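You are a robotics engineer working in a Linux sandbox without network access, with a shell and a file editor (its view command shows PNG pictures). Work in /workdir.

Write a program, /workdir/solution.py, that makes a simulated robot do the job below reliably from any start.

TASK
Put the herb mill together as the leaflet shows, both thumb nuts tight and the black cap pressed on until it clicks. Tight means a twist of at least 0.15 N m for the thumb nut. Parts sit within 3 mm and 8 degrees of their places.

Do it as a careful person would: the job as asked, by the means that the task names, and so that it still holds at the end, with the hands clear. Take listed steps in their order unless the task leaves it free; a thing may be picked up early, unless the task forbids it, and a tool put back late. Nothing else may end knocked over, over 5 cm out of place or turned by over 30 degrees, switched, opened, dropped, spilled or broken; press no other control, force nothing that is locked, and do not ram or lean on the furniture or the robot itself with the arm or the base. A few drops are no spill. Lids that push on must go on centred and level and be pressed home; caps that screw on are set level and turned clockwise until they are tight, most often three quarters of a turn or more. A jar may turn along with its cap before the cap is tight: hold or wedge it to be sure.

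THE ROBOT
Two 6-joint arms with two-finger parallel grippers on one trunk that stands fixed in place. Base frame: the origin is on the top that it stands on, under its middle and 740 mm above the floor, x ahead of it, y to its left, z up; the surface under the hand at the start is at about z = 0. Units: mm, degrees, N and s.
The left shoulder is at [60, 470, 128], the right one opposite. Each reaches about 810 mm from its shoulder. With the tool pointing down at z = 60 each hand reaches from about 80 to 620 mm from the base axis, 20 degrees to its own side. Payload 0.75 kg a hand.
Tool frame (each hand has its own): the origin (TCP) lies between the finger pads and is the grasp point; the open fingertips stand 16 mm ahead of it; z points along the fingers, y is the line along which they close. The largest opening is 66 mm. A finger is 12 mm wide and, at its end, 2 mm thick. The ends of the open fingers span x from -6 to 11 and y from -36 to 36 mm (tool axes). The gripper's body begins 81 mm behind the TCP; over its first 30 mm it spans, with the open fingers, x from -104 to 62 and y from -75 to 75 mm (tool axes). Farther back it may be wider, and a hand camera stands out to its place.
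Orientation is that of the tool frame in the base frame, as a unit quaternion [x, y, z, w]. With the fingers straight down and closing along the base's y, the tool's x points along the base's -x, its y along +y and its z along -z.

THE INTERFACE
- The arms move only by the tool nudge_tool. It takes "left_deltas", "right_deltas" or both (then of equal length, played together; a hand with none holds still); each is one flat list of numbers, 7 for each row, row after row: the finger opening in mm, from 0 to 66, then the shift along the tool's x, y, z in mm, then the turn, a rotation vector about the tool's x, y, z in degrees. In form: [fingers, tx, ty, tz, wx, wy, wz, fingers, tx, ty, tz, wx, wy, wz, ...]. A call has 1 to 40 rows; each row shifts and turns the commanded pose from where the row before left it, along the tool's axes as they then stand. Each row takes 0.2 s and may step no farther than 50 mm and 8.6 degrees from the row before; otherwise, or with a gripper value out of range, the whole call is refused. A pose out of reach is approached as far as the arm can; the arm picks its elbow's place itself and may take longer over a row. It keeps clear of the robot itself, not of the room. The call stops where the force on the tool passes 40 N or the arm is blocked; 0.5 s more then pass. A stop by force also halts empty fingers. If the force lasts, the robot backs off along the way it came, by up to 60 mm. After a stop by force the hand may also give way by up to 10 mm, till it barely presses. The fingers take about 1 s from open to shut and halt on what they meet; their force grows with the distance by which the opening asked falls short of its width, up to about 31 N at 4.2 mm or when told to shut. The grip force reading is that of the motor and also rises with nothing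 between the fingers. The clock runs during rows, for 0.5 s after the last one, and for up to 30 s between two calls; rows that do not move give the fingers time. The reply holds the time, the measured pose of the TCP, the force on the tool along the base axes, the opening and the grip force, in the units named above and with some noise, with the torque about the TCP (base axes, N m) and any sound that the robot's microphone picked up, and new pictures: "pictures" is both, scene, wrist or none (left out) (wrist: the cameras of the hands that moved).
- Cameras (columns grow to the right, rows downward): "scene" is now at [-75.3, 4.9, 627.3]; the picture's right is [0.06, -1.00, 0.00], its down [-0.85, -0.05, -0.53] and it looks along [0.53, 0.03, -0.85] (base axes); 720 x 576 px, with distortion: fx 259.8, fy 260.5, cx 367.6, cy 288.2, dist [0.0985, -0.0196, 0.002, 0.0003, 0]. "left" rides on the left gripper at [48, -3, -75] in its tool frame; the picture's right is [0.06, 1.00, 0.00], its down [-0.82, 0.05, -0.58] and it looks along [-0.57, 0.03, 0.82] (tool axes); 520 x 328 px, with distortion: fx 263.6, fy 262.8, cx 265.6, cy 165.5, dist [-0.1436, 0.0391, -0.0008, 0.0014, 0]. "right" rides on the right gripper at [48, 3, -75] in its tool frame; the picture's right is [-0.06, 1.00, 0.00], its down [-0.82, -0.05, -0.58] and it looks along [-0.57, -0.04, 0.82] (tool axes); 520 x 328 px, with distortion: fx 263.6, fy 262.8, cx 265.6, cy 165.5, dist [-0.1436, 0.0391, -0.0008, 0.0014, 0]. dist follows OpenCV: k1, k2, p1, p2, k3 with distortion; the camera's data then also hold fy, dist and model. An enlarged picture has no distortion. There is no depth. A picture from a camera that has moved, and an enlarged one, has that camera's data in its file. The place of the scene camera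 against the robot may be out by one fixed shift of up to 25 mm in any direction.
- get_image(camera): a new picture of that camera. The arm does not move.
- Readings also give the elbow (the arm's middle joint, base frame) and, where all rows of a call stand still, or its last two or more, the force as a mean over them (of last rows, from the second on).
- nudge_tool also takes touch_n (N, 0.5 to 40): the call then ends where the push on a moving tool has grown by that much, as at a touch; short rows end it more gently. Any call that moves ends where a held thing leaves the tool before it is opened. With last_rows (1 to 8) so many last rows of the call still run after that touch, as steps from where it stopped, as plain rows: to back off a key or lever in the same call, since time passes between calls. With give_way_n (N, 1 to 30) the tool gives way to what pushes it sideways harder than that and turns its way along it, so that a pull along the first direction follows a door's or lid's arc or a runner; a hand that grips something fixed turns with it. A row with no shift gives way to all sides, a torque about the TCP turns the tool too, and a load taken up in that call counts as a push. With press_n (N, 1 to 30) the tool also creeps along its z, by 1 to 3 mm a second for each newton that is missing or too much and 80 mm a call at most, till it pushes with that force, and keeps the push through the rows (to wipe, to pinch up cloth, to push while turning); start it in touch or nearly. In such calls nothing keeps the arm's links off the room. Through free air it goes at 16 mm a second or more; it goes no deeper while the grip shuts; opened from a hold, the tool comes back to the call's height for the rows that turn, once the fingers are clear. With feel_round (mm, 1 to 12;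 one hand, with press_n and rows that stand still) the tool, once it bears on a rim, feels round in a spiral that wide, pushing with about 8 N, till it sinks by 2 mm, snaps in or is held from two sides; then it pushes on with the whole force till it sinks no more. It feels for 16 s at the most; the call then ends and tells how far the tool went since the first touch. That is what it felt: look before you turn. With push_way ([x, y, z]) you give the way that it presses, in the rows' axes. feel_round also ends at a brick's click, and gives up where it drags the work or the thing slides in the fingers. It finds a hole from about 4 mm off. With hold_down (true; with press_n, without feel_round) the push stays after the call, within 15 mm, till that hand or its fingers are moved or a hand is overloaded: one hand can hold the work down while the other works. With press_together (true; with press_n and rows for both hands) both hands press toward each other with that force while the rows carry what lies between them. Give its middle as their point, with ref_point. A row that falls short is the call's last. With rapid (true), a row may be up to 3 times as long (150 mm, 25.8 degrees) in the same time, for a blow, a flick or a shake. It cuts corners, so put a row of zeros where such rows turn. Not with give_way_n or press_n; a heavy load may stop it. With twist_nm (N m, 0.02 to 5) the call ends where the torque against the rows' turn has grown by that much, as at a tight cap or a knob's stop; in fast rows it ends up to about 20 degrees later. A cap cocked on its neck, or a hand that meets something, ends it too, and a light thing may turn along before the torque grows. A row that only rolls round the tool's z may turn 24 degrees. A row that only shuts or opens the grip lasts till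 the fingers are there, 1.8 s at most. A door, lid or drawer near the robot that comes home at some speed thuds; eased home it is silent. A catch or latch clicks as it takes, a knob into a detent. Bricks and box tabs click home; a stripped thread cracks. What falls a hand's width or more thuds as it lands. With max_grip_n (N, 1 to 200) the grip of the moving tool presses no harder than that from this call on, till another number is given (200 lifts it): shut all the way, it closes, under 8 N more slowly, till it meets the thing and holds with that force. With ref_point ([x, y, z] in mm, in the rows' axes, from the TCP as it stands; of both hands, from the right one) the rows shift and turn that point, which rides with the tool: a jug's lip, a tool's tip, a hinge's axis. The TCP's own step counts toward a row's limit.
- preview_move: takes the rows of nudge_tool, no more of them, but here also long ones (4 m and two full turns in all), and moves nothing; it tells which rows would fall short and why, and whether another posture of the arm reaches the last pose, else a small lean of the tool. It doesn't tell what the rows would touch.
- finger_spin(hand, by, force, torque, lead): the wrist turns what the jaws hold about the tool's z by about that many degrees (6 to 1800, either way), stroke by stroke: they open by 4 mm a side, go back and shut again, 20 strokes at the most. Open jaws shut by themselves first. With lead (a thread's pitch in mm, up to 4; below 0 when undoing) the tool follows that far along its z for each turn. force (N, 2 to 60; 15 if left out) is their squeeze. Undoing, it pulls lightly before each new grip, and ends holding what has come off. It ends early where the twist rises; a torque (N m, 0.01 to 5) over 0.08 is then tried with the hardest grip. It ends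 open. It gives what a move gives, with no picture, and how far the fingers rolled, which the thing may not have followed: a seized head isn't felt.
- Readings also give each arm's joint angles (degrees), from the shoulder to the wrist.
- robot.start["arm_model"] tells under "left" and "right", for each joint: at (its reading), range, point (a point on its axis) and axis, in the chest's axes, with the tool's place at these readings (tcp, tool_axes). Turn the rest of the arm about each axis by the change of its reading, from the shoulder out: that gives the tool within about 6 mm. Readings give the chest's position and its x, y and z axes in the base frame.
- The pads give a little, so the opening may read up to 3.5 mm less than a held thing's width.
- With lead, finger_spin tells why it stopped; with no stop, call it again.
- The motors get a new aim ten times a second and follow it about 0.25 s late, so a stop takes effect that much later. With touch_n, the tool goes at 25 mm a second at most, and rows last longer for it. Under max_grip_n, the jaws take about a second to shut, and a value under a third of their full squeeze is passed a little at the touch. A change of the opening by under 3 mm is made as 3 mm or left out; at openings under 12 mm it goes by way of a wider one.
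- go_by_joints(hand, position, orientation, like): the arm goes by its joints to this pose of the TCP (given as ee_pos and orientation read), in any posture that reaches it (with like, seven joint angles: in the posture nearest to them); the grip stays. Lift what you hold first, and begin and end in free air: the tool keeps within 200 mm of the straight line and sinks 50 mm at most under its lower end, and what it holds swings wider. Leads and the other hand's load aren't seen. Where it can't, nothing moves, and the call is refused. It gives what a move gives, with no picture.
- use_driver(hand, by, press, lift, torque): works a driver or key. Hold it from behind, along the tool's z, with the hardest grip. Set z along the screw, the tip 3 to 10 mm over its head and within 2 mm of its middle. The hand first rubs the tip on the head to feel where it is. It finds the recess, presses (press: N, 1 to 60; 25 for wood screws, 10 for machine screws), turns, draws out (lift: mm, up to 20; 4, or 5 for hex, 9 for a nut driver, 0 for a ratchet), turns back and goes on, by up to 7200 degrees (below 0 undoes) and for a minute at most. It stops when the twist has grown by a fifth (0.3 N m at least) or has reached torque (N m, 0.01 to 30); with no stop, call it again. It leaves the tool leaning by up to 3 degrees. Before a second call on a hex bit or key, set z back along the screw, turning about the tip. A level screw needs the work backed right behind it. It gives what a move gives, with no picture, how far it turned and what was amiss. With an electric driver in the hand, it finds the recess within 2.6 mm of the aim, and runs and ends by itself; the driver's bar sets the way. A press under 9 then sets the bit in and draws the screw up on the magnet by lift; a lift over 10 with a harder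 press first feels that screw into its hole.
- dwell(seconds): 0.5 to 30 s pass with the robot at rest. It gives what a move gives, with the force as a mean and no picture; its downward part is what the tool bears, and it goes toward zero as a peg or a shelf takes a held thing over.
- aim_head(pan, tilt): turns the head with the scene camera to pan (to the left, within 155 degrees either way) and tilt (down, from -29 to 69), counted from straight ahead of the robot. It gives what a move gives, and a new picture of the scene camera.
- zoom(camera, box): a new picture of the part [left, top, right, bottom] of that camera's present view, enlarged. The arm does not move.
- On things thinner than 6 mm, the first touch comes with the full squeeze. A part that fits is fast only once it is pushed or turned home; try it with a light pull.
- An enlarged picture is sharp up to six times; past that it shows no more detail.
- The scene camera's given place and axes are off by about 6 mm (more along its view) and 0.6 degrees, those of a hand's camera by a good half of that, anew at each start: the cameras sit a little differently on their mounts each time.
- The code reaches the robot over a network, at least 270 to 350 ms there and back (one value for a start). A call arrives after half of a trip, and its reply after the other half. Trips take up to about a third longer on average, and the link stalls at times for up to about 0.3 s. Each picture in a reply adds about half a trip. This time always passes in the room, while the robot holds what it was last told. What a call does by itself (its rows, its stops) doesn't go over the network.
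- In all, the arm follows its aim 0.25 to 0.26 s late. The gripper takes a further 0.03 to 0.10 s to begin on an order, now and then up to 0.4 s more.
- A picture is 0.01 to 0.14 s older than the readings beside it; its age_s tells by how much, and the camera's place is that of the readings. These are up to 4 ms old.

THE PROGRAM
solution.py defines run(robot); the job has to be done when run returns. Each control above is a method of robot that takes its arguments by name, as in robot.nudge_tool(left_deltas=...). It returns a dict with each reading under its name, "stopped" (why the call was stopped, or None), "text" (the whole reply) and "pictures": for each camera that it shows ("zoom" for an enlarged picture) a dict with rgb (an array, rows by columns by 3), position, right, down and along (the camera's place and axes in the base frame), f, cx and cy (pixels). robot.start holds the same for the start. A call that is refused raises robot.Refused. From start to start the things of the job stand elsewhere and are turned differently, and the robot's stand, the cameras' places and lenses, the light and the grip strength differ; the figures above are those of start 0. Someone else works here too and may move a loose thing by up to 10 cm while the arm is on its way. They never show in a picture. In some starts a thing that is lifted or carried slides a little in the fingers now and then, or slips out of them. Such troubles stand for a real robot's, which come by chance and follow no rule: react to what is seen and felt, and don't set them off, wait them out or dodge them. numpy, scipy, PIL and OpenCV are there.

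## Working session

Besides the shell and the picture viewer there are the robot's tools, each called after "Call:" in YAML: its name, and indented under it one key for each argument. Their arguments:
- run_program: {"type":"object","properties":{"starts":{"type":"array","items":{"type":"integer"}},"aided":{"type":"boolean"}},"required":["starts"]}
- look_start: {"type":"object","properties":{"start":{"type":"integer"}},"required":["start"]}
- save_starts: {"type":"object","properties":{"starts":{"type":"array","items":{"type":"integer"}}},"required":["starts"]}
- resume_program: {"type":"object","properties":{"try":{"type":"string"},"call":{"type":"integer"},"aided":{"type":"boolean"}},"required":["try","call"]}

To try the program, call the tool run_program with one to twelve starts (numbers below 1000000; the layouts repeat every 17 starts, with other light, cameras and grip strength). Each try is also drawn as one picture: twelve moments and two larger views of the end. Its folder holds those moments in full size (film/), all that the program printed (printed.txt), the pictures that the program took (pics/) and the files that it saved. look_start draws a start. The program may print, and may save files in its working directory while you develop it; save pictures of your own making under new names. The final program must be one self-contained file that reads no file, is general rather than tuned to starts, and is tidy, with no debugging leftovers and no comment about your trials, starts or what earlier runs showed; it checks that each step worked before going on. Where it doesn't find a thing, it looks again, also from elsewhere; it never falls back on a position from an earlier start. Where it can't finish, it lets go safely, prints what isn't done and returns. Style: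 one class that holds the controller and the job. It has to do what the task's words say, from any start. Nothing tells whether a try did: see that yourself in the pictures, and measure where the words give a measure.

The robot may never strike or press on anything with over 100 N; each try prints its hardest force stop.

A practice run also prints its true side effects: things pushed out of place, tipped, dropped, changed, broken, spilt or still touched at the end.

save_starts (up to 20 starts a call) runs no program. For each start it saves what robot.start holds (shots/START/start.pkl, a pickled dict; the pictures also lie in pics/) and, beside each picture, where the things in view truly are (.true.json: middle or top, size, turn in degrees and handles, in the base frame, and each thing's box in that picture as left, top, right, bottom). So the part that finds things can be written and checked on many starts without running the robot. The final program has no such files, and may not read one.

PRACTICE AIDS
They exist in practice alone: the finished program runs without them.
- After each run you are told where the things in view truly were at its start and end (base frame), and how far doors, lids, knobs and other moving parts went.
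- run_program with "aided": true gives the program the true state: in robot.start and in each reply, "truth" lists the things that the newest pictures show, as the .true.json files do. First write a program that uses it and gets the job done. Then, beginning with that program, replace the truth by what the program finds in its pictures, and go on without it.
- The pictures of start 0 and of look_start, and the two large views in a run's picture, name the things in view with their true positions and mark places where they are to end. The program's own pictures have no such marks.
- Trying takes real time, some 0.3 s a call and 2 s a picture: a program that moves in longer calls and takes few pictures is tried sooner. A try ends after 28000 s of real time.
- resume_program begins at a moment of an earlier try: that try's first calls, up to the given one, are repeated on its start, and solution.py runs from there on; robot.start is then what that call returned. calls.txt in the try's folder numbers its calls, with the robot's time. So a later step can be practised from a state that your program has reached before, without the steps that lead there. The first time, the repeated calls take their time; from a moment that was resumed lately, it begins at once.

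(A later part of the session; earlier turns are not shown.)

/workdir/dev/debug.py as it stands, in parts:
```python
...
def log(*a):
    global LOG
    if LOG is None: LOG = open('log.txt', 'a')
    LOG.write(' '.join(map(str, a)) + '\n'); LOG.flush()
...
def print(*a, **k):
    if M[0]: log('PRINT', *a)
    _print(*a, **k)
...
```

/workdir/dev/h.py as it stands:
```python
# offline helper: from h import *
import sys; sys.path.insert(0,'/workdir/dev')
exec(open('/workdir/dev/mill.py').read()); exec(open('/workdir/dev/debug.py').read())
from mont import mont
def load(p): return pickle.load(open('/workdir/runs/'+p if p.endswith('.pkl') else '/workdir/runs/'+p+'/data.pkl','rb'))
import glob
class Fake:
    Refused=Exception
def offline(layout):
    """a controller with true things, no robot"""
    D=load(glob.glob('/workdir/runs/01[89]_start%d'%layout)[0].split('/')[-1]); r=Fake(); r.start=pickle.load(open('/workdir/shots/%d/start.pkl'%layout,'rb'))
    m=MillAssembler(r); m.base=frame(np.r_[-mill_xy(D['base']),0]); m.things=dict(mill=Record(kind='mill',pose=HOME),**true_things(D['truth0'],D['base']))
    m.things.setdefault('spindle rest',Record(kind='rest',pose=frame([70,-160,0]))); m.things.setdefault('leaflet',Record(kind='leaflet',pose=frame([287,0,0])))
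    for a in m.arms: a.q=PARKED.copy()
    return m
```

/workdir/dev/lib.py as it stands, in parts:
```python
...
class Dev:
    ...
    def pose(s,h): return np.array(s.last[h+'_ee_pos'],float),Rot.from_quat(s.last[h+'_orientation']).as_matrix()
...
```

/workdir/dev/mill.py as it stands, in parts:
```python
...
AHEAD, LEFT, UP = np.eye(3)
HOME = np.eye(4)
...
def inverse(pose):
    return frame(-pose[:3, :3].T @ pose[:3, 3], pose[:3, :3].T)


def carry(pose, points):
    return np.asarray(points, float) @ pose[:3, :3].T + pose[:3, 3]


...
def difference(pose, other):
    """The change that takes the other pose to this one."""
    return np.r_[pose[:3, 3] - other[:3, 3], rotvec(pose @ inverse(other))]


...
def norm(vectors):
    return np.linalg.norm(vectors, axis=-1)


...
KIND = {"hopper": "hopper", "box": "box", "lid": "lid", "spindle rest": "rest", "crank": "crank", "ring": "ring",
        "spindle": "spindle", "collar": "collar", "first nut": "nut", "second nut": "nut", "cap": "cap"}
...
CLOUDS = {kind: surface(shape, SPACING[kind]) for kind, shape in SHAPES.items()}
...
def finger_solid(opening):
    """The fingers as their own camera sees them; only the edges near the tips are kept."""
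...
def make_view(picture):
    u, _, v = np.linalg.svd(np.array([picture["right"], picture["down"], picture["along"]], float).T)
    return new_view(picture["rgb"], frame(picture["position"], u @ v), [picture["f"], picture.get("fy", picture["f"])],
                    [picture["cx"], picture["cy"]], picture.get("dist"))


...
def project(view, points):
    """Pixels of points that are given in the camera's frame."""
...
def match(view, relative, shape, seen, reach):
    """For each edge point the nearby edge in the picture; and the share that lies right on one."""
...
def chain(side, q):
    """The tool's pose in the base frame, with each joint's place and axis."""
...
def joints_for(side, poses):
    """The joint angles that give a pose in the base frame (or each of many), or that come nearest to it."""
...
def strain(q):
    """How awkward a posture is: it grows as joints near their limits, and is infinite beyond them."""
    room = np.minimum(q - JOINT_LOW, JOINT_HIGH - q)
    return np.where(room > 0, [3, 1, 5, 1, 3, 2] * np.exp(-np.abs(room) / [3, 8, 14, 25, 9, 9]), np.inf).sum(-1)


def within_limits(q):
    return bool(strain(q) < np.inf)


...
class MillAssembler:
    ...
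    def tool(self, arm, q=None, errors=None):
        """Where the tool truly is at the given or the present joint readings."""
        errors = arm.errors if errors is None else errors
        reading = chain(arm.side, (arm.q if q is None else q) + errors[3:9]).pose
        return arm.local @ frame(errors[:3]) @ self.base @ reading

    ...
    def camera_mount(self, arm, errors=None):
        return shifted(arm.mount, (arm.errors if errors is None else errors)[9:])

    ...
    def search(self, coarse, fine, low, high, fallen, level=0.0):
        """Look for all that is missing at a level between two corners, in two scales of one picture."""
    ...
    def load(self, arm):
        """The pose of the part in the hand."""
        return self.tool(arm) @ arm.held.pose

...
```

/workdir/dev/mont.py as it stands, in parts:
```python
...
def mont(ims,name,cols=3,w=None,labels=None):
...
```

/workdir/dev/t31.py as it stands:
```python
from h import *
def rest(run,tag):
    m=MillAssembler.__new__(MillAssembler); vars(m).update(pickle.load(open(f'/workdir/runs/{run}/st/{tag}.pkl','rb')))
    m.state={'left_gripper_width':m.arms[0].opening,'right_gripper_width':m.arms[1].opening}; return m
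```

```bash
cd /workdir/runs; for r in 052_start* 051_start* 046_start*; do grep -H FOUND $r/log.txt | grep -v spindle | sed 's/log.txt: //' | cut -c1-150; done
```

```text
052_start0/#181 FOUND first nut by head q 0.90/1.00 [ -80.4 -151.9    0. ] t0.0 y0.0 | true [ -80. -152.    0.] t0 y3
052_start0/#184 FOUND first nut by hand q 0.93/1.00 [ -80.6 -151.9    0. ] t0.4 y-0.0 | true [ -80. -152.    0.] t0 y3
052_start0/#197 FOUND cap by head q 0.92/0.81 [ 39.5 -88.    0. ] t0.0 y0.0 | true [ 40. -88.   0.] t0 y77
052_start0/#200 FOUND cap by hand q 0.90/1.00 [ 40.3 -89.   15. ] t178.0 y180.0 | true [ 40. -88.   0.] t0 y77
052_start0/#210 FOUND cap by hand q 0.92/1.00 [ 39.9 -89.5  15. ] t177.8 y180.0 | true [ 40. -88.   0.] t0 y77
052_start0/#250 FOUND cap by head q 0.98/1.00 [-231.4  -33.3    8.8] t90.0 y-28.8 | true [-225.  -37.   -3.] t90 y-120
052_start0/#268 FOUND cap by hand q 0.82/1.00 [ 5.  76.1 15. ] t179.8 y-180.0 | true [-225.  -37.   -3.] t90 y-120
052_start0/#279 FOUND cap by head q 0.99/1.00 [-231.4  -33.4    8.8] t90.0 y-28.7 | true [-225.  -37.   -3.] t90 y-120
052_start0/#312 FOUND cap by hand q 0.93/1.00 [-221.6  -39.7    8.8] t90.1 y-17.0 | true [-225.  -37.   -3.] t90 y-120
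052_start0/#325 FOUND cap by head q 0.99/1.00 [-231.4  -33.4    8.8] t90.0 y-28.7 | true [-225.  -37.   -3.] t90 y-120
052_start0/#366 FOUND cap by hand q 0.84/1.00 [-228.5  -41.4   14.3] t136.5 y-144.4 | true [-225.  -37.   -3.] t90 y-120
052_start0/#385 FOUND cap by hand q 0.83/1.00 [  7.1 -73.   14.3] t136.7 y92.3 | true [-225.  -37.   -3.] t90 y-120
052_start0/#429 FOUND cap by hand q 0.90/0.51 [-223.8  -33.4   15. ] t179.9 y180.0 | true [-225.  -37.   -3.] t90 y-120
052_start0/#486 FOUND cap by hand q 0.87/1.00 [  3.6 -80.2  14.3] t136.5 y-93.6 | true [-225.  -37.   -3.] t90 y-120
052_start0/#519 FOUND cap by hand q 0.85/1.00 [ 8.5 67.2 14.3] t137.0 y-84.9 | true [-225.  -37.   -3.] t90 y-120
052_start0/#541 FOUND ring by head q 0.74/1.00 [  12.8 -393.2   20. ] t180.0 y-180.0 | true [  14. -395.    0.] t180 y63
052_start0/#544 FOUND ring by hand q 0.78/1.00 [  13.  -395.4   20. ] t179.2 y180.0 | true [  14. -395.    0.] t180 y63
052_start0/#588 FOUND collar by head q 0.85/1.00 [-162.6   -7.8    0. ] t0.0 y-0.0 | true [-163.   -8.    0.] t0 y136
052_start0/#591 FOUND collar by hand q 0.89/1.00 [-161.1  -10.1    0. ] t2.1 y0.0 | true [-163.   -8.    0.] t0 y136
052_start0/#616 FOUND box by head q 0.99/1.00 [-135.6  251.7   38. ] t179.9 y-156.0 | true [-135.  252.    0.] t0 y-156
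052_start0/#619 FOUND box by hand q 0.93/1.00 [-136.3  252.1    0. ] t1.0 y-155.9 | true [-135.  252.    0.] t0 y-156
052_start1/#128 FOUND first nut by head q 0.98/1.00 [-107.8 -404.5    0. ] t0.0 y0.0 | true [-107. -405.    0.] t0 y44
052_start1/#131 FOUND first nut by hand q 0.96/1.00 [-105.5 -405.8    0. ] t0.5 y0.0 | true [-107. -405.    0.] t0 y44
052_start1/#151 FOUND first nut by head q 0.89/1.00 [ 107.1 -330.9   11.6] t90.0 y-108.7 | true [ 110. -324.   -4.] t90 y165
052_start1/#154 FOUND first nut by hand q 0.93/1.00 [ 109.8 -331.9   11.6] t90.2 y-67.6 | true [ 110. -324.   -4.] t90 y165
052_start1/#193 FOUND cap by head q 0.99/1.00 [ -44.5 -213.8   15. ] t180.0 y-180.0 | true [ -44. -214.    0.] t180 y69
052_start1/#196 FOUND cap by hand q 0.98/1.00 [ -42.8 -214.5   15. ] t178.5 y180.0 | true [ -44. -214.    0.] t180 y69
052_start1/#224 FOUND cap by hand q 0.98/1.00 [-212.9  -89.9    8.8] t90.2 y-53.1 | true [-219.  -84.   -3.] t90 y-120
052_start1/#239 FOUND cap by hand q 0.84/1.00 [  8.6 -72.6  14.3] t136.8 y88.0 | true [-291. -129.   -3.] t90 y20
052_start1/#250 FOUND cap by hand q 0.82/1.00 [  9.  -72.7  14.3] t136.8 y88.2 | true [-291. -129.   -3.] t90 y20
052_start1/#268 FOUND cap by hand q 0.92/1.00 [ -4.6 -11.3  82.1] t179.8 y180.0 | true [-291. -129.   -3.] t90 y20
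052_start1/#287 FOUND cap by hand q 0.91/1.00 [ -5.  -11.4  82.1] t179.7 y180.0 | true [-291. -129.   -3.] t90 y20
052_start1/#310 FOUND cap by hand q 0.88/1.00 [-6.6 10.4 82.1] t179.2 y-180.0 | true [-291. -129.   -3.] t90 y20
052_start1/#351 FOUND cap by hand q 0.98/1.00 [-288.4 -137.9    8.8] t89.7 y110.3 | true [-291. -129.   -3.] t90 y20
052_start1/#370 FOUND ring by head q 0.83/1.00 [-123.3  109.5    0. ] t0.0 y-0.0 | true [-123.  110.    0.] t0 y-56
052_start1/#373 FOUND ring by hand q 0.86/1.00 [-124.8  108.8    0. ] t0.7 y-0.0 | true [-123.  110.    0.] t0 y-56
052_start1/#394 FOUND ring by head q 0.81/1.00 [-94.9  93.3   0. ] t0.0 y0.0 | true [-94.  93.   0.] t0 y126
052_start1/#397 FOUND ring by hand q 0.80/1.00 [-95.2  92.    0. ] t0.9 y-0.0 | true [-94.  93.   0.] t0 y126
052_start1/#419 FOUND hopper by head q 0.85/1.00 [ 72.  290.5   0. ] t0.0 y156.9 | true [ 73. 291.   0.] t0 y157
052_start1/#422 FOUND hopper by hand q 0.84/1.00 [ 71.5 291.7   0. ] t0.4 y156.7 | true [ 73. 291.   0.] t0 y157
052_start1/#444 FOUND collar by head q 0.84/1.00 [-348.   -68.4   16.3] t90.0 y79.5 | true [-238.  -97.    0.] t0 y173
052_start10/#116 FOUND first nut by head q 0.88/1.00 [  30.2 -267.1    5. ] t44.4 y155.7 | true [  29. -267.    0.] t180 y91
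052_start10/#119 FOUND first nut by hand q 0.86/1.00 [  28.9 -269.4    0. ] t1.5 y0.0 | true [  29. -267.    0.] t180 y91
052_start10/#142 FOUND cap by head q 0.98/1.00 [ -68.8 -378.7   15. ] t180.0 y180.0 | true [ -68. -379.    0.] t180 y41
052_start10/#145 FOUND cap by hand q 0.98/1.00 [ -69.3 -380.6   15. ] t178.9 y-180.0 | true [ -68. -379.    0.] t180 y41
052_start10/#184 FOUND collar by head q 0.88/1.00 [-153.9 -420.     0. ] t0.0 y0.0 | true [-153. -420.    0.] t0 y92
052_start10/#187 FOUND collar by hand q 0.91/1.00 [-154.9 -421.6    0. ] t0.5 y0.0 | true [-153. -420.    0.] t0 y92
052_start10/#213 FOUND ring by head q 0.83/1.00 [-248.4  109.7    0. ] t0.0 y0.0 | true [-249.  110.    0.] t0 y0
052_start10/#216 FOUND ring by hand q 0.88/1.00 [-249.   110.3    0. ] t0.3 y-0.0 | true [-249.  110.    0.] t0 y0
052_start10/#239 FOUND crank by head q 0.86/1.00 [-257.8 -111.4    8.7] t74.3 y40.8 | true [-267.  -99.   -5.] t75 y41
052_start10/#242 FOUND crank by hand q 0.87/1.00 [-256.1 -113.3    8.7] t77.8 y41.3 | true [-267.  -99.   -5.] t75 y41
052_start12/#73 FOUND first nut by hand q 0.91/1.00 [  6.7 -84.4   5. ] t43.4 y90.5 | true [-103. -285.    0.] t0 y170
052_start12/#540 FOUND cap by hand q 0.82/0.94 [ 7.1 70.5 14.3] t136.7 y-87.8 | true [-215. -268.   -2.] t90 y145
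052_start12/#657 FOUND cap by hand q 0.83/0.55 [156.1 153.2   8.8] t91.2 y-11.4 | true [-215. -268.   -2.] t90 y145
052_start12/#767 FOUND cap by hand q 0.85/0.54 [141.1  86.    8.8] t90.7 y-11.8 | true [-215. -268.   -2.] t90 y145
052_start12/#871 FOUND crank by head q 0.73/1.00 [-194.6  -71.3    8.7] t74.3 y-106.4 | true [-181.  -76.   -2.] t90 y-108
052_start12/#935 FOUND crank by hand q 0.79/0.55 [108.   24.4   8.7] t74.7 y76.7 | true [-181.  -76.   -2.] t90 y-108
052_start12/#1077 FOUND crank by hand q 0.88/0.58 [ 99.2 -17.5   8.7] t74.0 y76.1 | true [-181.  -76.   -2.] t90 y-108
052_start12/#1167 FOUND crank by hand q 0.77/0.59 [102.8   1.3   8.7] t74.7 y76.4 | true [-181.  -76.   -2.] t90 y-108
052_start12/#1241 FOUND box by head q 0.95/1.00 [-159.6  148.2   38. ] t179.9 y94.2 | true [-159.  148.    0.] t0 y94
052_start12/#1244 FOUND box by hand q 0.97/1.00 [-160.1  149.2    0. ] t0.3 y94.0 | true [-159.  148.    0.] t0 y94
052_start12/#1281 FOUND crank by hand q 0.88/0.68 [144.5 187.2   8.7] t72.7 y76.7 | true [-181.  -76.   -2.] t90 y-108
052_start12/#1370 FOUND hopper by head q 0.83/1.00 [ 57.4 343.6   0. ] t0.0 y64.3 | true [ 58. 344.   0.] t0 y64
052_start12/#1373 FOUND hopper by hand q 0.81/1.00 [ 59.6 345.5   0. ] t0.4 y64.3 | true [ 58. 344.   0.] t0 y64
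052_start12/#1396 FOUND crank by hand q 0.77/0.51 [-64.9 416.7   8.7] t73.4 y166.9 | true [-181.  -76.   -2.] t90 y-108
052_start2/#124 FOUND first nut by hand q 0.85/0.84 [ 166.3 -110.1   11.6] t88.7 y7.7 | true [  30. -151.   -3.] t90 y100
052_start2/#139 FOUND first nut by hand q 0.82/1.00 [  6.2 -87.9   5. ] t43.3 y84.6 | true [  30. -151.   -3.] t90 y100
052_start2/#154 FOUND first nut by hand q 0.83/1.00 [  5.8 -86.3   5. ] t44.7 y78.2 | true [  30. -151.   -3.] t90 y100
052_start2/#175 FOUND first nut by hand q 0.85/0.82 [160.7 -79.6  11.6] t88.7 y7.1 | true [  30. -151.   -3.] t90 y100
052_start2/#196 FOUND first nut by hand q 0.87/0.78 [142.2  24.2  11.6] t89.4 y11.6 | true [  30. -151.   -3.] t90 y100
052_start2/#218 FOUND cap by head q 0.85/1.00 [ -27.7 -329.2    8.8] t90.0 y-87.6 | true [ -26. -325.    0.] t90 y-167
052_start2/#226 FOUND cap by hand q 0.89/0.75 [  34.7 -144.1    8.8] t89.5 y-163.9 | true [ -26. -325.    0.] t90 y-167
052_start2/#237 FOUND first nut by hand q 0.86/0.79 [142.1  24.2  11.6] t89.4 y11.3 | true [  30. -151.   -3.] t90 y100
052_start2/#265 FOUND box by head q 0.96/1.00 [-165.7  119.2    0. ] t0.1 y79.3 | true [-166.  119.    0.] t0 y79
052_start2/#268 FOUND first nut by hand q 0.84/0.52 [-99.1  57.1  11.6] t89.8 y55.1 | true [-166.  -87.    0.] t0 y16
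052_start2/#268 FOUND box by hand q 0.99/1.00 [-164.9  120.8   38. ] t179.3 y79.1 | true [-166.  119.    0.] t0 y79
052_start2/#323 FOUND lid by head q 0.77/1.00 [ 80.9 320.2   0. ] t0.0 y0.0 | true [ 82. 320.   0.] t0 y-133
052_start2/#326 FOUND lid by hand q 0.92/1.00 [ 82.5 320.5   0. ] t0.2 y0.0 | true [ 82. 320.   0.] t0 y-133
052_start2/#342 FOUND first nut by hand q 0.83/0.84 [ 166.4 -110.1   11.6] t88.7 y7.8 | true [  30. -151.   -3.] t90 y100
052_start2/#365 FOUND collar by head q 0.88/1.00 [-258.    14.    16.3] t90.0 y61.2 | true [-261.   10.   -6.] t90 y-29
052_start2/#368 FOUND collar by hand q 0.89/1.00 [-257.6   15.6   16.3] t90.0 y-176.5 | true [-261.   10.   -6.] t90 y-29
052_start2/#383 FOUND first nut by hand q 0.82/0.81 [144.8   8.6  11.6] t89.5 y7.0 | true [  30. -151.   -3.] t90 y100
052_start4/#142 FOUND first nut by head q 0.91/1.00 [ -38.3 -326.2    5. ] t44.4 y143.9 | true [ -40. -325.    0.] t180 y90
052_start4/#145 FOUND first nut by hand q 0.82/1.00 [ -40.2 -325.9   14. ] t178.9 y-180.0 | true [ -40. -325.    0.] t180 y90
052_start4/#171 FOUND first nut by head q 0.79/1.00 [  26.3 -253.5    5. ] t44.4 y163.4 | true [  21. -251.   -5.] t90 y30
052_start4/#174 FOUND first nut by hand q 0.96/1.00 [  17.  -246.5   11.6] t90.3 y108.2 | true [  21. -251.   -5.] t90 y30
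052_start4/#205 FOUND cap by head q 0.97/1.00 [ 72.2 113.1  15. ] t180.0 y-180.0 | true [ 75. 114.   0.] t0 y157
052_start4/#208 FOUND cap by hand q 0.94/1.00 [ 74.9 115.   15. ] t176.9 y-180.0 | true [ 75. 114.   0.] t0 y157
052_start4/#219 FOUND cap by hand q 0.91/1.00 [ 75.2 115.1  15. ] t176.9 y-180.0 | true [ 75. 114.   0.] t0 y157
052_start4/#259 FOUND crank by head q 0.79/1.00 [ 245.3 -283.8    8.7] t74.3 y170.9 | true [ 247. -268.   -5.] t75 y171
052_start4/#259 FOUND cap by head q 0.87/1.00 [-108.2 -220.9    8.8] t90.0 y176.9 | true [-102. -220.   -1.] t90 y-1
052_start4/#262 FOUND crank by hand q 0.91/1.00 [ 245.3 -285.6    8.7] t73.3 y170.9 | true [ 247. -268.   -5.] t75 y171
052_start4/#297 FOUND cap by hand q 0.85/1.00 [ -5.8 -74.7  14.3] t136.6 y-96.5 | true [-102. -220.   -1.] t90 y-1
052_start4/#352 FOUND collar by head q 0.84/1.00 [-34.3 195.9   0. ] t0.0 y-0.0 | true [-33. 196.   0.] t180 y23
052_start4/#355 FOUND collar by hand q 0.85/1.00 [-34.4 196.7   0. ] t2.8 y-0.0 | true [-33. 196.   0.] t180 y23
052_start4/#380 FOUND box by head q 0.95/1.00 [-225.8   16.8    0. ] t0.0 y74.4 | true [-225.   17.    0.] t0 y74
052_start4/#383 FOUND box by hand q 0.98/1.00 [-226.7   17.1   38. ] t178.9 y74.4 | true [-225.   17.    0.] t0 y74
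052_start4/#408 FOUND box by head q 0.93/0.93 [127.1 233.   38. ] t179.9 y-128.2 | true [126. 232.  -1.] t3 y-129
052_start4/#411 FOUND box by hand q 0.94/0.98 [126.  232.3   0. ] t2.4 y-129.2 | true [126. 232.  -1.] t3 y-129
052_start5/#122 FOUND first nut by head q 0.93/1.00 [  33.2 -268.3    0. ] t0.0 y-0.0 | true [  37. -270.    0.] t180 y175
052_start5/#125 FOUND first nut by hand q 0.98/1.00 [  37.9 -273.5    0. ] t1.4 y-0.0 | true [  37. -270.    0.] t180 y175
052_start5/#147 FOUND cap by head q 0.96/0.89 [ 116.3 -180.4   14.3] t136.5 y168.3 | true [ 119. -181.    0.] t180 y-144
052_start5/#150 FOUND cap by hand q 0.96/1.00 [ 120.8 -181.8   15. ] t178.2 y180.0 | true [ 119. -181.    0.] t180 y-144
052_start5/#205 FOUND lid by head q 0.77/1.00 [-40.9 339.2   0. ] t0.0 y-0.0 | true [-41. 340.   0.] t0 y-91
052_start5/#208 FOUND lid by hand q 0.92/1.00 [-39.  341.1   0. ] t0.6 y0.0 | true [-41. 340.   0.] t0 y-91
052_start5/#230 FOUND ring by head q 0.82/0.95 [-40.  149.8   0. ] t0.0 y-0.0 | true [-40. 150.   0.] t0 y85
052_start5/#233 FOUND ring by hand q 0.82/1.00 [-40.8 149.6   0. ] t1.1 y-0.0 | true [-40. 150.   0.] t0 y85
052_start5/#255 FOUND collar by head q 0.86/1.00 [-53.6 -47.1  23.1] t90.0 y90.2 | true [130. -10.   0.] t0 y67
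052_start5/#263 FOUND collar by hand q 0.86/1.00 [132.2 -11.6   0. ] t1.4 y-0.0 | true [130. -10.   0.] t0 y67
052_start9/#131 FOUND first nut by head q 0.92/1.00 [ -37.9 -271.6    0. ] t0.0 y-0.0 | true [ -35. -273.    0.] t180 y96
052_start9/#134 FOUND first nut by hand q 0.81/1.00 [ -36.2 -273.9   14. ] t178.4 y-180.0 | true [ -35. -273.    0.] t180 y96
052_start9/#198 FOUND cap by hand q 1.00/1.00 [  19.5 -193.4    8.8] t89.3 y127.0 | true [  16. -187.    0.] t90 y-75
052_start9/#213 FOUND cap by hand q 1.00/1.00 [  19.9 -192.9    8.8] t89.3 y122.7 | true [  16. -187.    0.] t90 y-75
052_start9/#228 FOUND cap by hand q 1.00/1.00 [  19.6 -194.     8.8] t89.6 y114.6 | true [  16. -187.    0.] t90 y-75
052_start9/#250 FOUND collar by head q 0.86/1.00 [-80.2 116.    0. ] t0.0 y-0.0 | true [-80. 116.   0.] t0 y-137
052_start9/#253 FOUND collar by hand q 0.91/1.00 [-79.4 116.6   0. ] t1.8 y-0.0 | true [-80. 116.   0.] t0 y-137
052_start9/#276 FOUND lid by head q 0.92/1.00 [-136.7  184.7    0. ] t0.1 y-0.0 | true [-136.  185.    0.] t0 y-76
052_start9/#279 FOUND lid by hand q 0.94/1.00 [-135.3  186.4    0. ] t0.3 y-0.0 | true [-136.  185.    0.] t0 y-76
052_start9/#310 FOUND hopper by hand q 0.86/0.75 [185.3  60.3  27.3] t77.1 y-93.5 | true [ 42. 346. -27.] t77 y-24
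052_start9/#324 FOUND hopper by hand q 0.87/0.74 [185.3  53.5  27.3] t77.2 y92.3 | true [ 42. 346. -27.] t77 y-24
052_start9/#338 FOUND hopper by hand q 0.86/0.74 [185.4  49.3  27.3] t77.4 y92.3 | true [ 42. 346. -27.] t77 y-24
051_start31/#441 FOUND crank by head q 0.76/1.00 [-209.8   72.4   14.3] t160.8 y-87.7 | true [-210.   67.  -20.] t161 y-88
051_start31/#444 FOUND crank by hand q 0.88/1.00 [-208.8   74.3   14.3] t160.7 y-88.0 | true [-210.   67.  -20.] t161 y-88
051_start32/#115 FOUND hopper by head q 0.86/1.00 [194.5 368.4   0. ] t0.0 y20.0 | true [195. 369.   0.] t0 y20
051_start32/#118 FOUND hopper by hand q 0.85/1.00 [196.3 369.6   0. ] t0.4 y20.1 | true [195. 369.   0.] t0 y20
051_start35/#544 FOUND collar by head q 0.88/1.00 [-51.9 -46.8  23.1] t90.0 y90.0 | true [-178.   32.    0.] t0 y-46
051_start35/#560 FOUND collar by hand q 0.87/0.53 [-86.8  36.2  16.3] t90.3 y179.0 | true [-178.   32.    0.] t0 y-46
051_start35/#571 FOUND collar by head q 0.86/1.00 [-178.5   31.8    0. ] t0.0 y-0.0 | true [-178.   32.    0.] t0 y-46
051_start35/#574 FOUND collar by hand q 0.97/1.00 [-178.6   31.4    0. ] t1.1 y-0.0 | true [-178.   32.    0.] t0 y-46
051_start36/#509 FOUND box by head q 0.93/1.00 [ 31.9 149.5   0. ] t0.1 y34.5 | true [ 33. 150.   0.] t0 y35
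051_start36/#512 FOUND box by hand q 0.96/1.00 [ 33.  149.9   0. ] t0.3 y34.6 | true [ 33. 150.   0.] t0 y35
051_start38/#449 FOUND crank by head q 0.87/0.67 [125.4 -26.6   0. ] t0.0 y52.7 | true [126. -27.   0.] t0 y53
051_start38/#452 FOUND crank by hand q 0.87/1.00 [124.8 -28.3   0. ] t1.0 y53.5 | true [126. -27.   0.] t0 y53
051_start39/#133 FOUND hopper by head q 0.82/1.00 [118.9 164.1   0. ] t0.0 y81.2 | true [120. 165.   0.] t0 y-99
051_start39/#136 FOUND hopper by hand q 0.86/1.00 [119.  166.3   0. ] t0.2 y81.1 | true [120. 165.   0.] t0 y-99
051_start47/#127 FOUND hopper by head q 0.83/0.98 [ 60.3 158.4   0. ] t0.0 y77.2 | true [ 61. 159.   0.] t0 y-103
051_start47/#130 FOUND hopper by hand q 0.89/1.00 [ 61.7 158.6   0. ] t0.1 y77.2 | true [ 61. 159.   0.] t0 y-103
051_start47/#317 FOUND second nut by head q 0.89/0.46 [27.9 31.1 78.7] t90.0 y109.6 | true [ 0. 60. 82.] t0 y-151
046_start17/#283 FOUND second nut by head q 0.85/1.00 [-157.3   56.1    0. ] t0.0 y-0.0 | true [-157.   56.    0.] t0 y26
046_start17/#286 FOUND second nut by hand q 0.94/1.00 [-157.8   55.9    0. ] t0.3 y0.0 | true [-157.   56.    0.] t0 y26
046_start18/#167 FOUND first nut by head q 0.88/1.00 [ -63.7 -178.4    0. ] t0.0 y0.0 | true [ -63. -179.    0.] t0 y-47
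046_start18/#170 FOUND first nut by hand q 0.97/1.00 [ -63.5 -178.9    0. ] t0.3 y-0.0 | true [ -63. -179.    0.] t0 y-47
046_start18/#582 FOUND collar by head q 0.90/1.00 [-123.6  -19.4   10. ] t180.0 y180.0 | true [-123.  -19.    0.] t0 y-57
046_start18/#585 FOUND collar by hand q 0.87/1.00 [-120.8  -22.    10. ] t178.7 y-180.0 | true [-123.  -19.    0.] t0 y-57
046_start21/#164 FOUND first nut by head q 0.93/1.00 [  55.8 -397.4   14. ] t180.0 y-180.0 | true [  56. -398.    0.] t180 y-99
046_start21/#167 FOUND first nut by hand q 0.84/1.00 [  55.3 -398.2   14. ] t178.6 y-180.0 | true [  56. -398.    0.] t180 y-99
046_start23/#90 FOUND ring by head q 0.84/1.00 [-122.4  -71.2    0. ] t0.0 y0.0 | true [-122.  -72.    0.] t0 y174
046_start23/#93 FOUND ring by hand q 0.77/1.00 [-122.5  -73.9    0. ] t0.5 y0.0 | true [-122.  -72.    0.] t0 y174
046_start27/#164 FOUND first nut by head q 0.96/1.00 [ -45.8 -442.     0. ] t0.0 y0.0 | true [ -45. -443.    0.] t0 y-108
046_start27/#167 FOUND first nut by hand q 0.87/1.00 [ -48.3 -443.2    0. ] t0.2 y-0.0 | true [ -45. -443.    0.] t0 y-108
046_start28/#164 FOUND first nut by head q 0.91/1.00 [  63.3 -286.     0. ] t0.0 y0.0 | true [  64. -287.    0.] t0 y76
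046_start28/#167 FOUND first nut by hand q 0.89/1.00 [  64.7 -286.7    0. ] t0.5 y-0.0 | true [  64. -287.    0.] t0 y76
046_start30/#85 FOUND ring by head q 0.90/1.00 [ -32.6 -243.4    0. ] t0.0 y0.0 | true [ -32. -243.    0.] t0 y43
046_start30/#88 FOUND ring by hand q 0.93/1.00 [ -29.9 -243.6    0. ] t0.5 y0.0 | true [ -32. -243.    0.] t0 y43
046_start30/#148 FOUND hopper by head q 0.86/1.00 [ 30.3 182.9   0. ] t0.0 y82.7 | true [ 31. 183.   0.] t0 y-97
046_start30/#151 FOUND hopper by hand q 0.85/1.00 [ 31.4 184.    0. ] t0.0 y82.9 | true [ 31. 183.   0.] t0 y-97
046_start30/#405 FOUND second nut by head q 0.88/1.00 [-112.4  -84.9    0. ] t0.0 y0.0 | true [-112.  -85.    0.] t0 y163
046_start30/#408 FOUND second nut by hand q 0.99/1.00 [-111.1  -85.9    0. ] t0.2 y-0.0 | true [-112.  -85.    0.] t0 y163
```

```bash
cd /workdir/dev; cat > t39.py <<'E'
from t31 import *
import json,re
from functools import lru_cache
@lru_cache(None)
def picmap(run):
    calls=[int(l.split()[0]) for l in open(f'/workdir/runs/{run}/calls.txt') if l.split()[-1] in ('zoom','get_image','aim_head')]
    fs=sorted((f for f in glob.glob(f'/workdir/runs/{run}/pics/*.json') if int(os.path.basename(f).split('_')[0])>0),key=lambda f:int(os.path.basename(f).split('_')[0]))
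    if len(calls)!=len(fs): print('mismatch',run,len(calls),len(fs))
    return dict(zip(calls,fs))
def view_of(m,run,n):
    f=picmap(run)[n]; d=json.load(open(f)); d['rgb']=np.array(Image.open(f[:-5]+'.png').convert('RGB'))
    v=make_view(d); v.n=n
    if v.pose[2,3]>600: v.pose=m.head_error@v.pose; return v
    best=None
    for a in m.arms:
        q=joints_for(a.side,v.pose@inverse(a.mount))
        if within_limits(q) and norm(difference(chain(a.side,q).pose@a.mount,v.pose))<1 and (best is None or strain(q)<best[0]): best=(strain(q),a,q)
    _,a,q=best; a.local=HOME
    v.pose=m.tool(a,q)@m.camera_mount(a); v.screens=[(finger_solid(66),m.tool(a,q))]; v.side=a.side; return v
PAT=r' #(\d+) FOUND ([a-z ]+) by (hand|head) q ([\d.]+).*?\[(.*?)\] t([\d.]+) y([-\d.]+).*true \[(.*?)\] t(\d+) y([-\d]+)'
def founds(runs):
    for run in runs:
        for l in open(f'/workdir/runs/{run}/log.txt'):
            g=re.match(PAT,l)
            if g: yield Record(run=run,n=int(g[1]),name=g[2],by=g[3],q=float(g[4]),at=np.array(g[5].split(),float),tilt=float(g[6]),yaw=float(g[7]),tat=np.array(g[8].split(),float),ttilt=float(g[9]),tyaw=float(g[10]))
RUNS=[os.path.basename(p) for p in sorted(glob.glob('/workdir/runs/05[12]_*')+glob.glob('/workdir/runs/046_*'))]
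if __name__=='__main__':
    print({k:v for k,v in json.load(open(picmap('052_start0')[200])).items()})
    ims=[];labs=[]
    for f in founds(RUNS):
        if f.by=='hand' and KIND[f.name] in sys.argv[1:] and norm(f.at-f.tat)<25:
            m=rest(f.run,'ready'); v=view_of(m,f.run,f.n); c=project(v,carry(inverse(v.pose),f.at*[1,1,0]+UP*8)); r=int(v.f[0]*(norm(CLOUDS[KIND[f.name]]).max()+6)/norm(v.pose[:3,3]-f.at))
            im=cv2.getRectSubPix(v.rgb,(2*r,2*r),tuple(map(float,c)))
            ims.append(cv2.resize(im,(200,200),interpolation=cv2.INTER_CUBIC)); labs.append(f'{f.run[1:3]}.{f.run[9:]}#{f.n} t{f.tilt:.0f} true {f.ttilt:.0f}')
    mont(ims[:40],'/workdir/m.png',8,200,labs)
E
python3 t39.py cap nut
```

```text
{'position': [305.7, -162.5, 199.4], 'right': [-0.7229, 0.6909, 0.008], 'down': [0.4471, 0.4589, 0.7678], 'along': [0.5269, 0.5585, -0.6406], 'f': 852.7, 'cx': 234.3, 'cy': 430.2, 'age_s': 0.031}Traceback (most recent call last):
  File "/workdir/dev/t39.py", line 32, in <module>
    m=rest(f.run,'ready'); v=view_of(m,f.run,f.n); c=project(v,carry(inverse(v.pose),f.at*[1,1,0]+UP*8)); r=int(v.f[0]*(norm(CLOUDS[KIND[f.name]]).max()+6)/norm(v.pose[:3,3]-f.at))
  File "/workdir/dev/t31.py", line 3, in rest
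    m=MillAssembler.__new__(MillAssembler); vars(m).update(pickle.load(open(f'/workdir/runs/{run}/st/{tag}.pkl','rb')))
                                                                       ~~~~^^^^^^^^^^^^^^^^^^^^^^^^^^^^^^^^^^^^^^^^^^
FileNotFoundError: [Errno 2] No such file or directory: '/workdir/runs/052_start1/st/ready.pkl'
```

View /workdir/m.png

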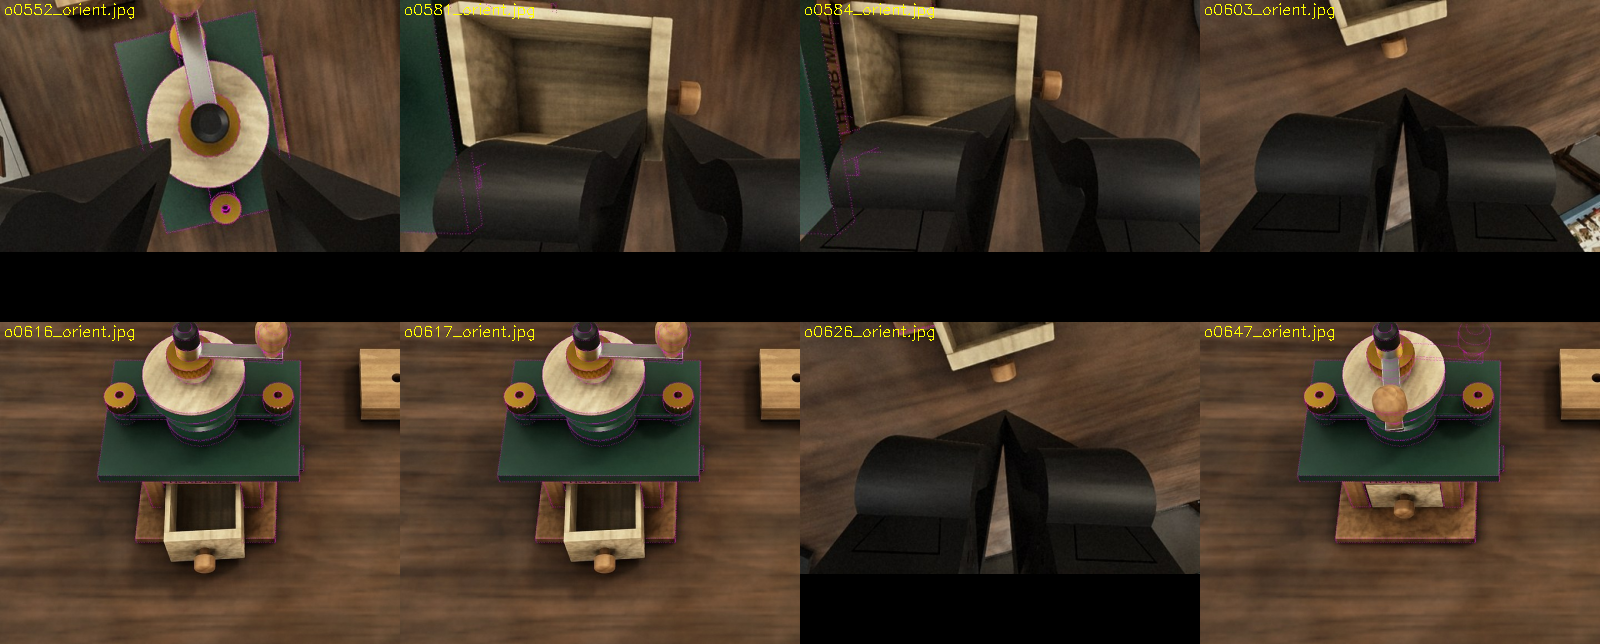

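```bash
cd /workdir/dev; python3 - <<'E'
s=open('t39.py').read()
s=s.replace("PAT=r","""def state(run,n):
    tags=[(int(re.sub(r'\\D','',os.path.basename(p))),os.path.basename(p)[:-4]) for p in glob.glob(f'/workdir/runs/{run}/st/*.pkl') if re.search(r'\\d',os.path.basename(p))]
    return rest(run,max([t for t in tags if t[0]<=n] or [min(tags)])[1])
PAT=r""").replace("m=rest(f.run,'ready')","m=state(f.run,f.n)")
open('t39.py','w').write(s)
E
python3 t39.py cap nut
```

```text
{'position': [305.7, -162.5, 199.4], 'right': [-0.7229, 0.6909, 0.008], 'down': [0.4471, 0.4589, 0.7678], 'along': [0.5269, 0.5585, -0.6406], 'f': 852.7, 'cx': 234.3, 'cy': 430.2, 'age_s': 0.031}
```

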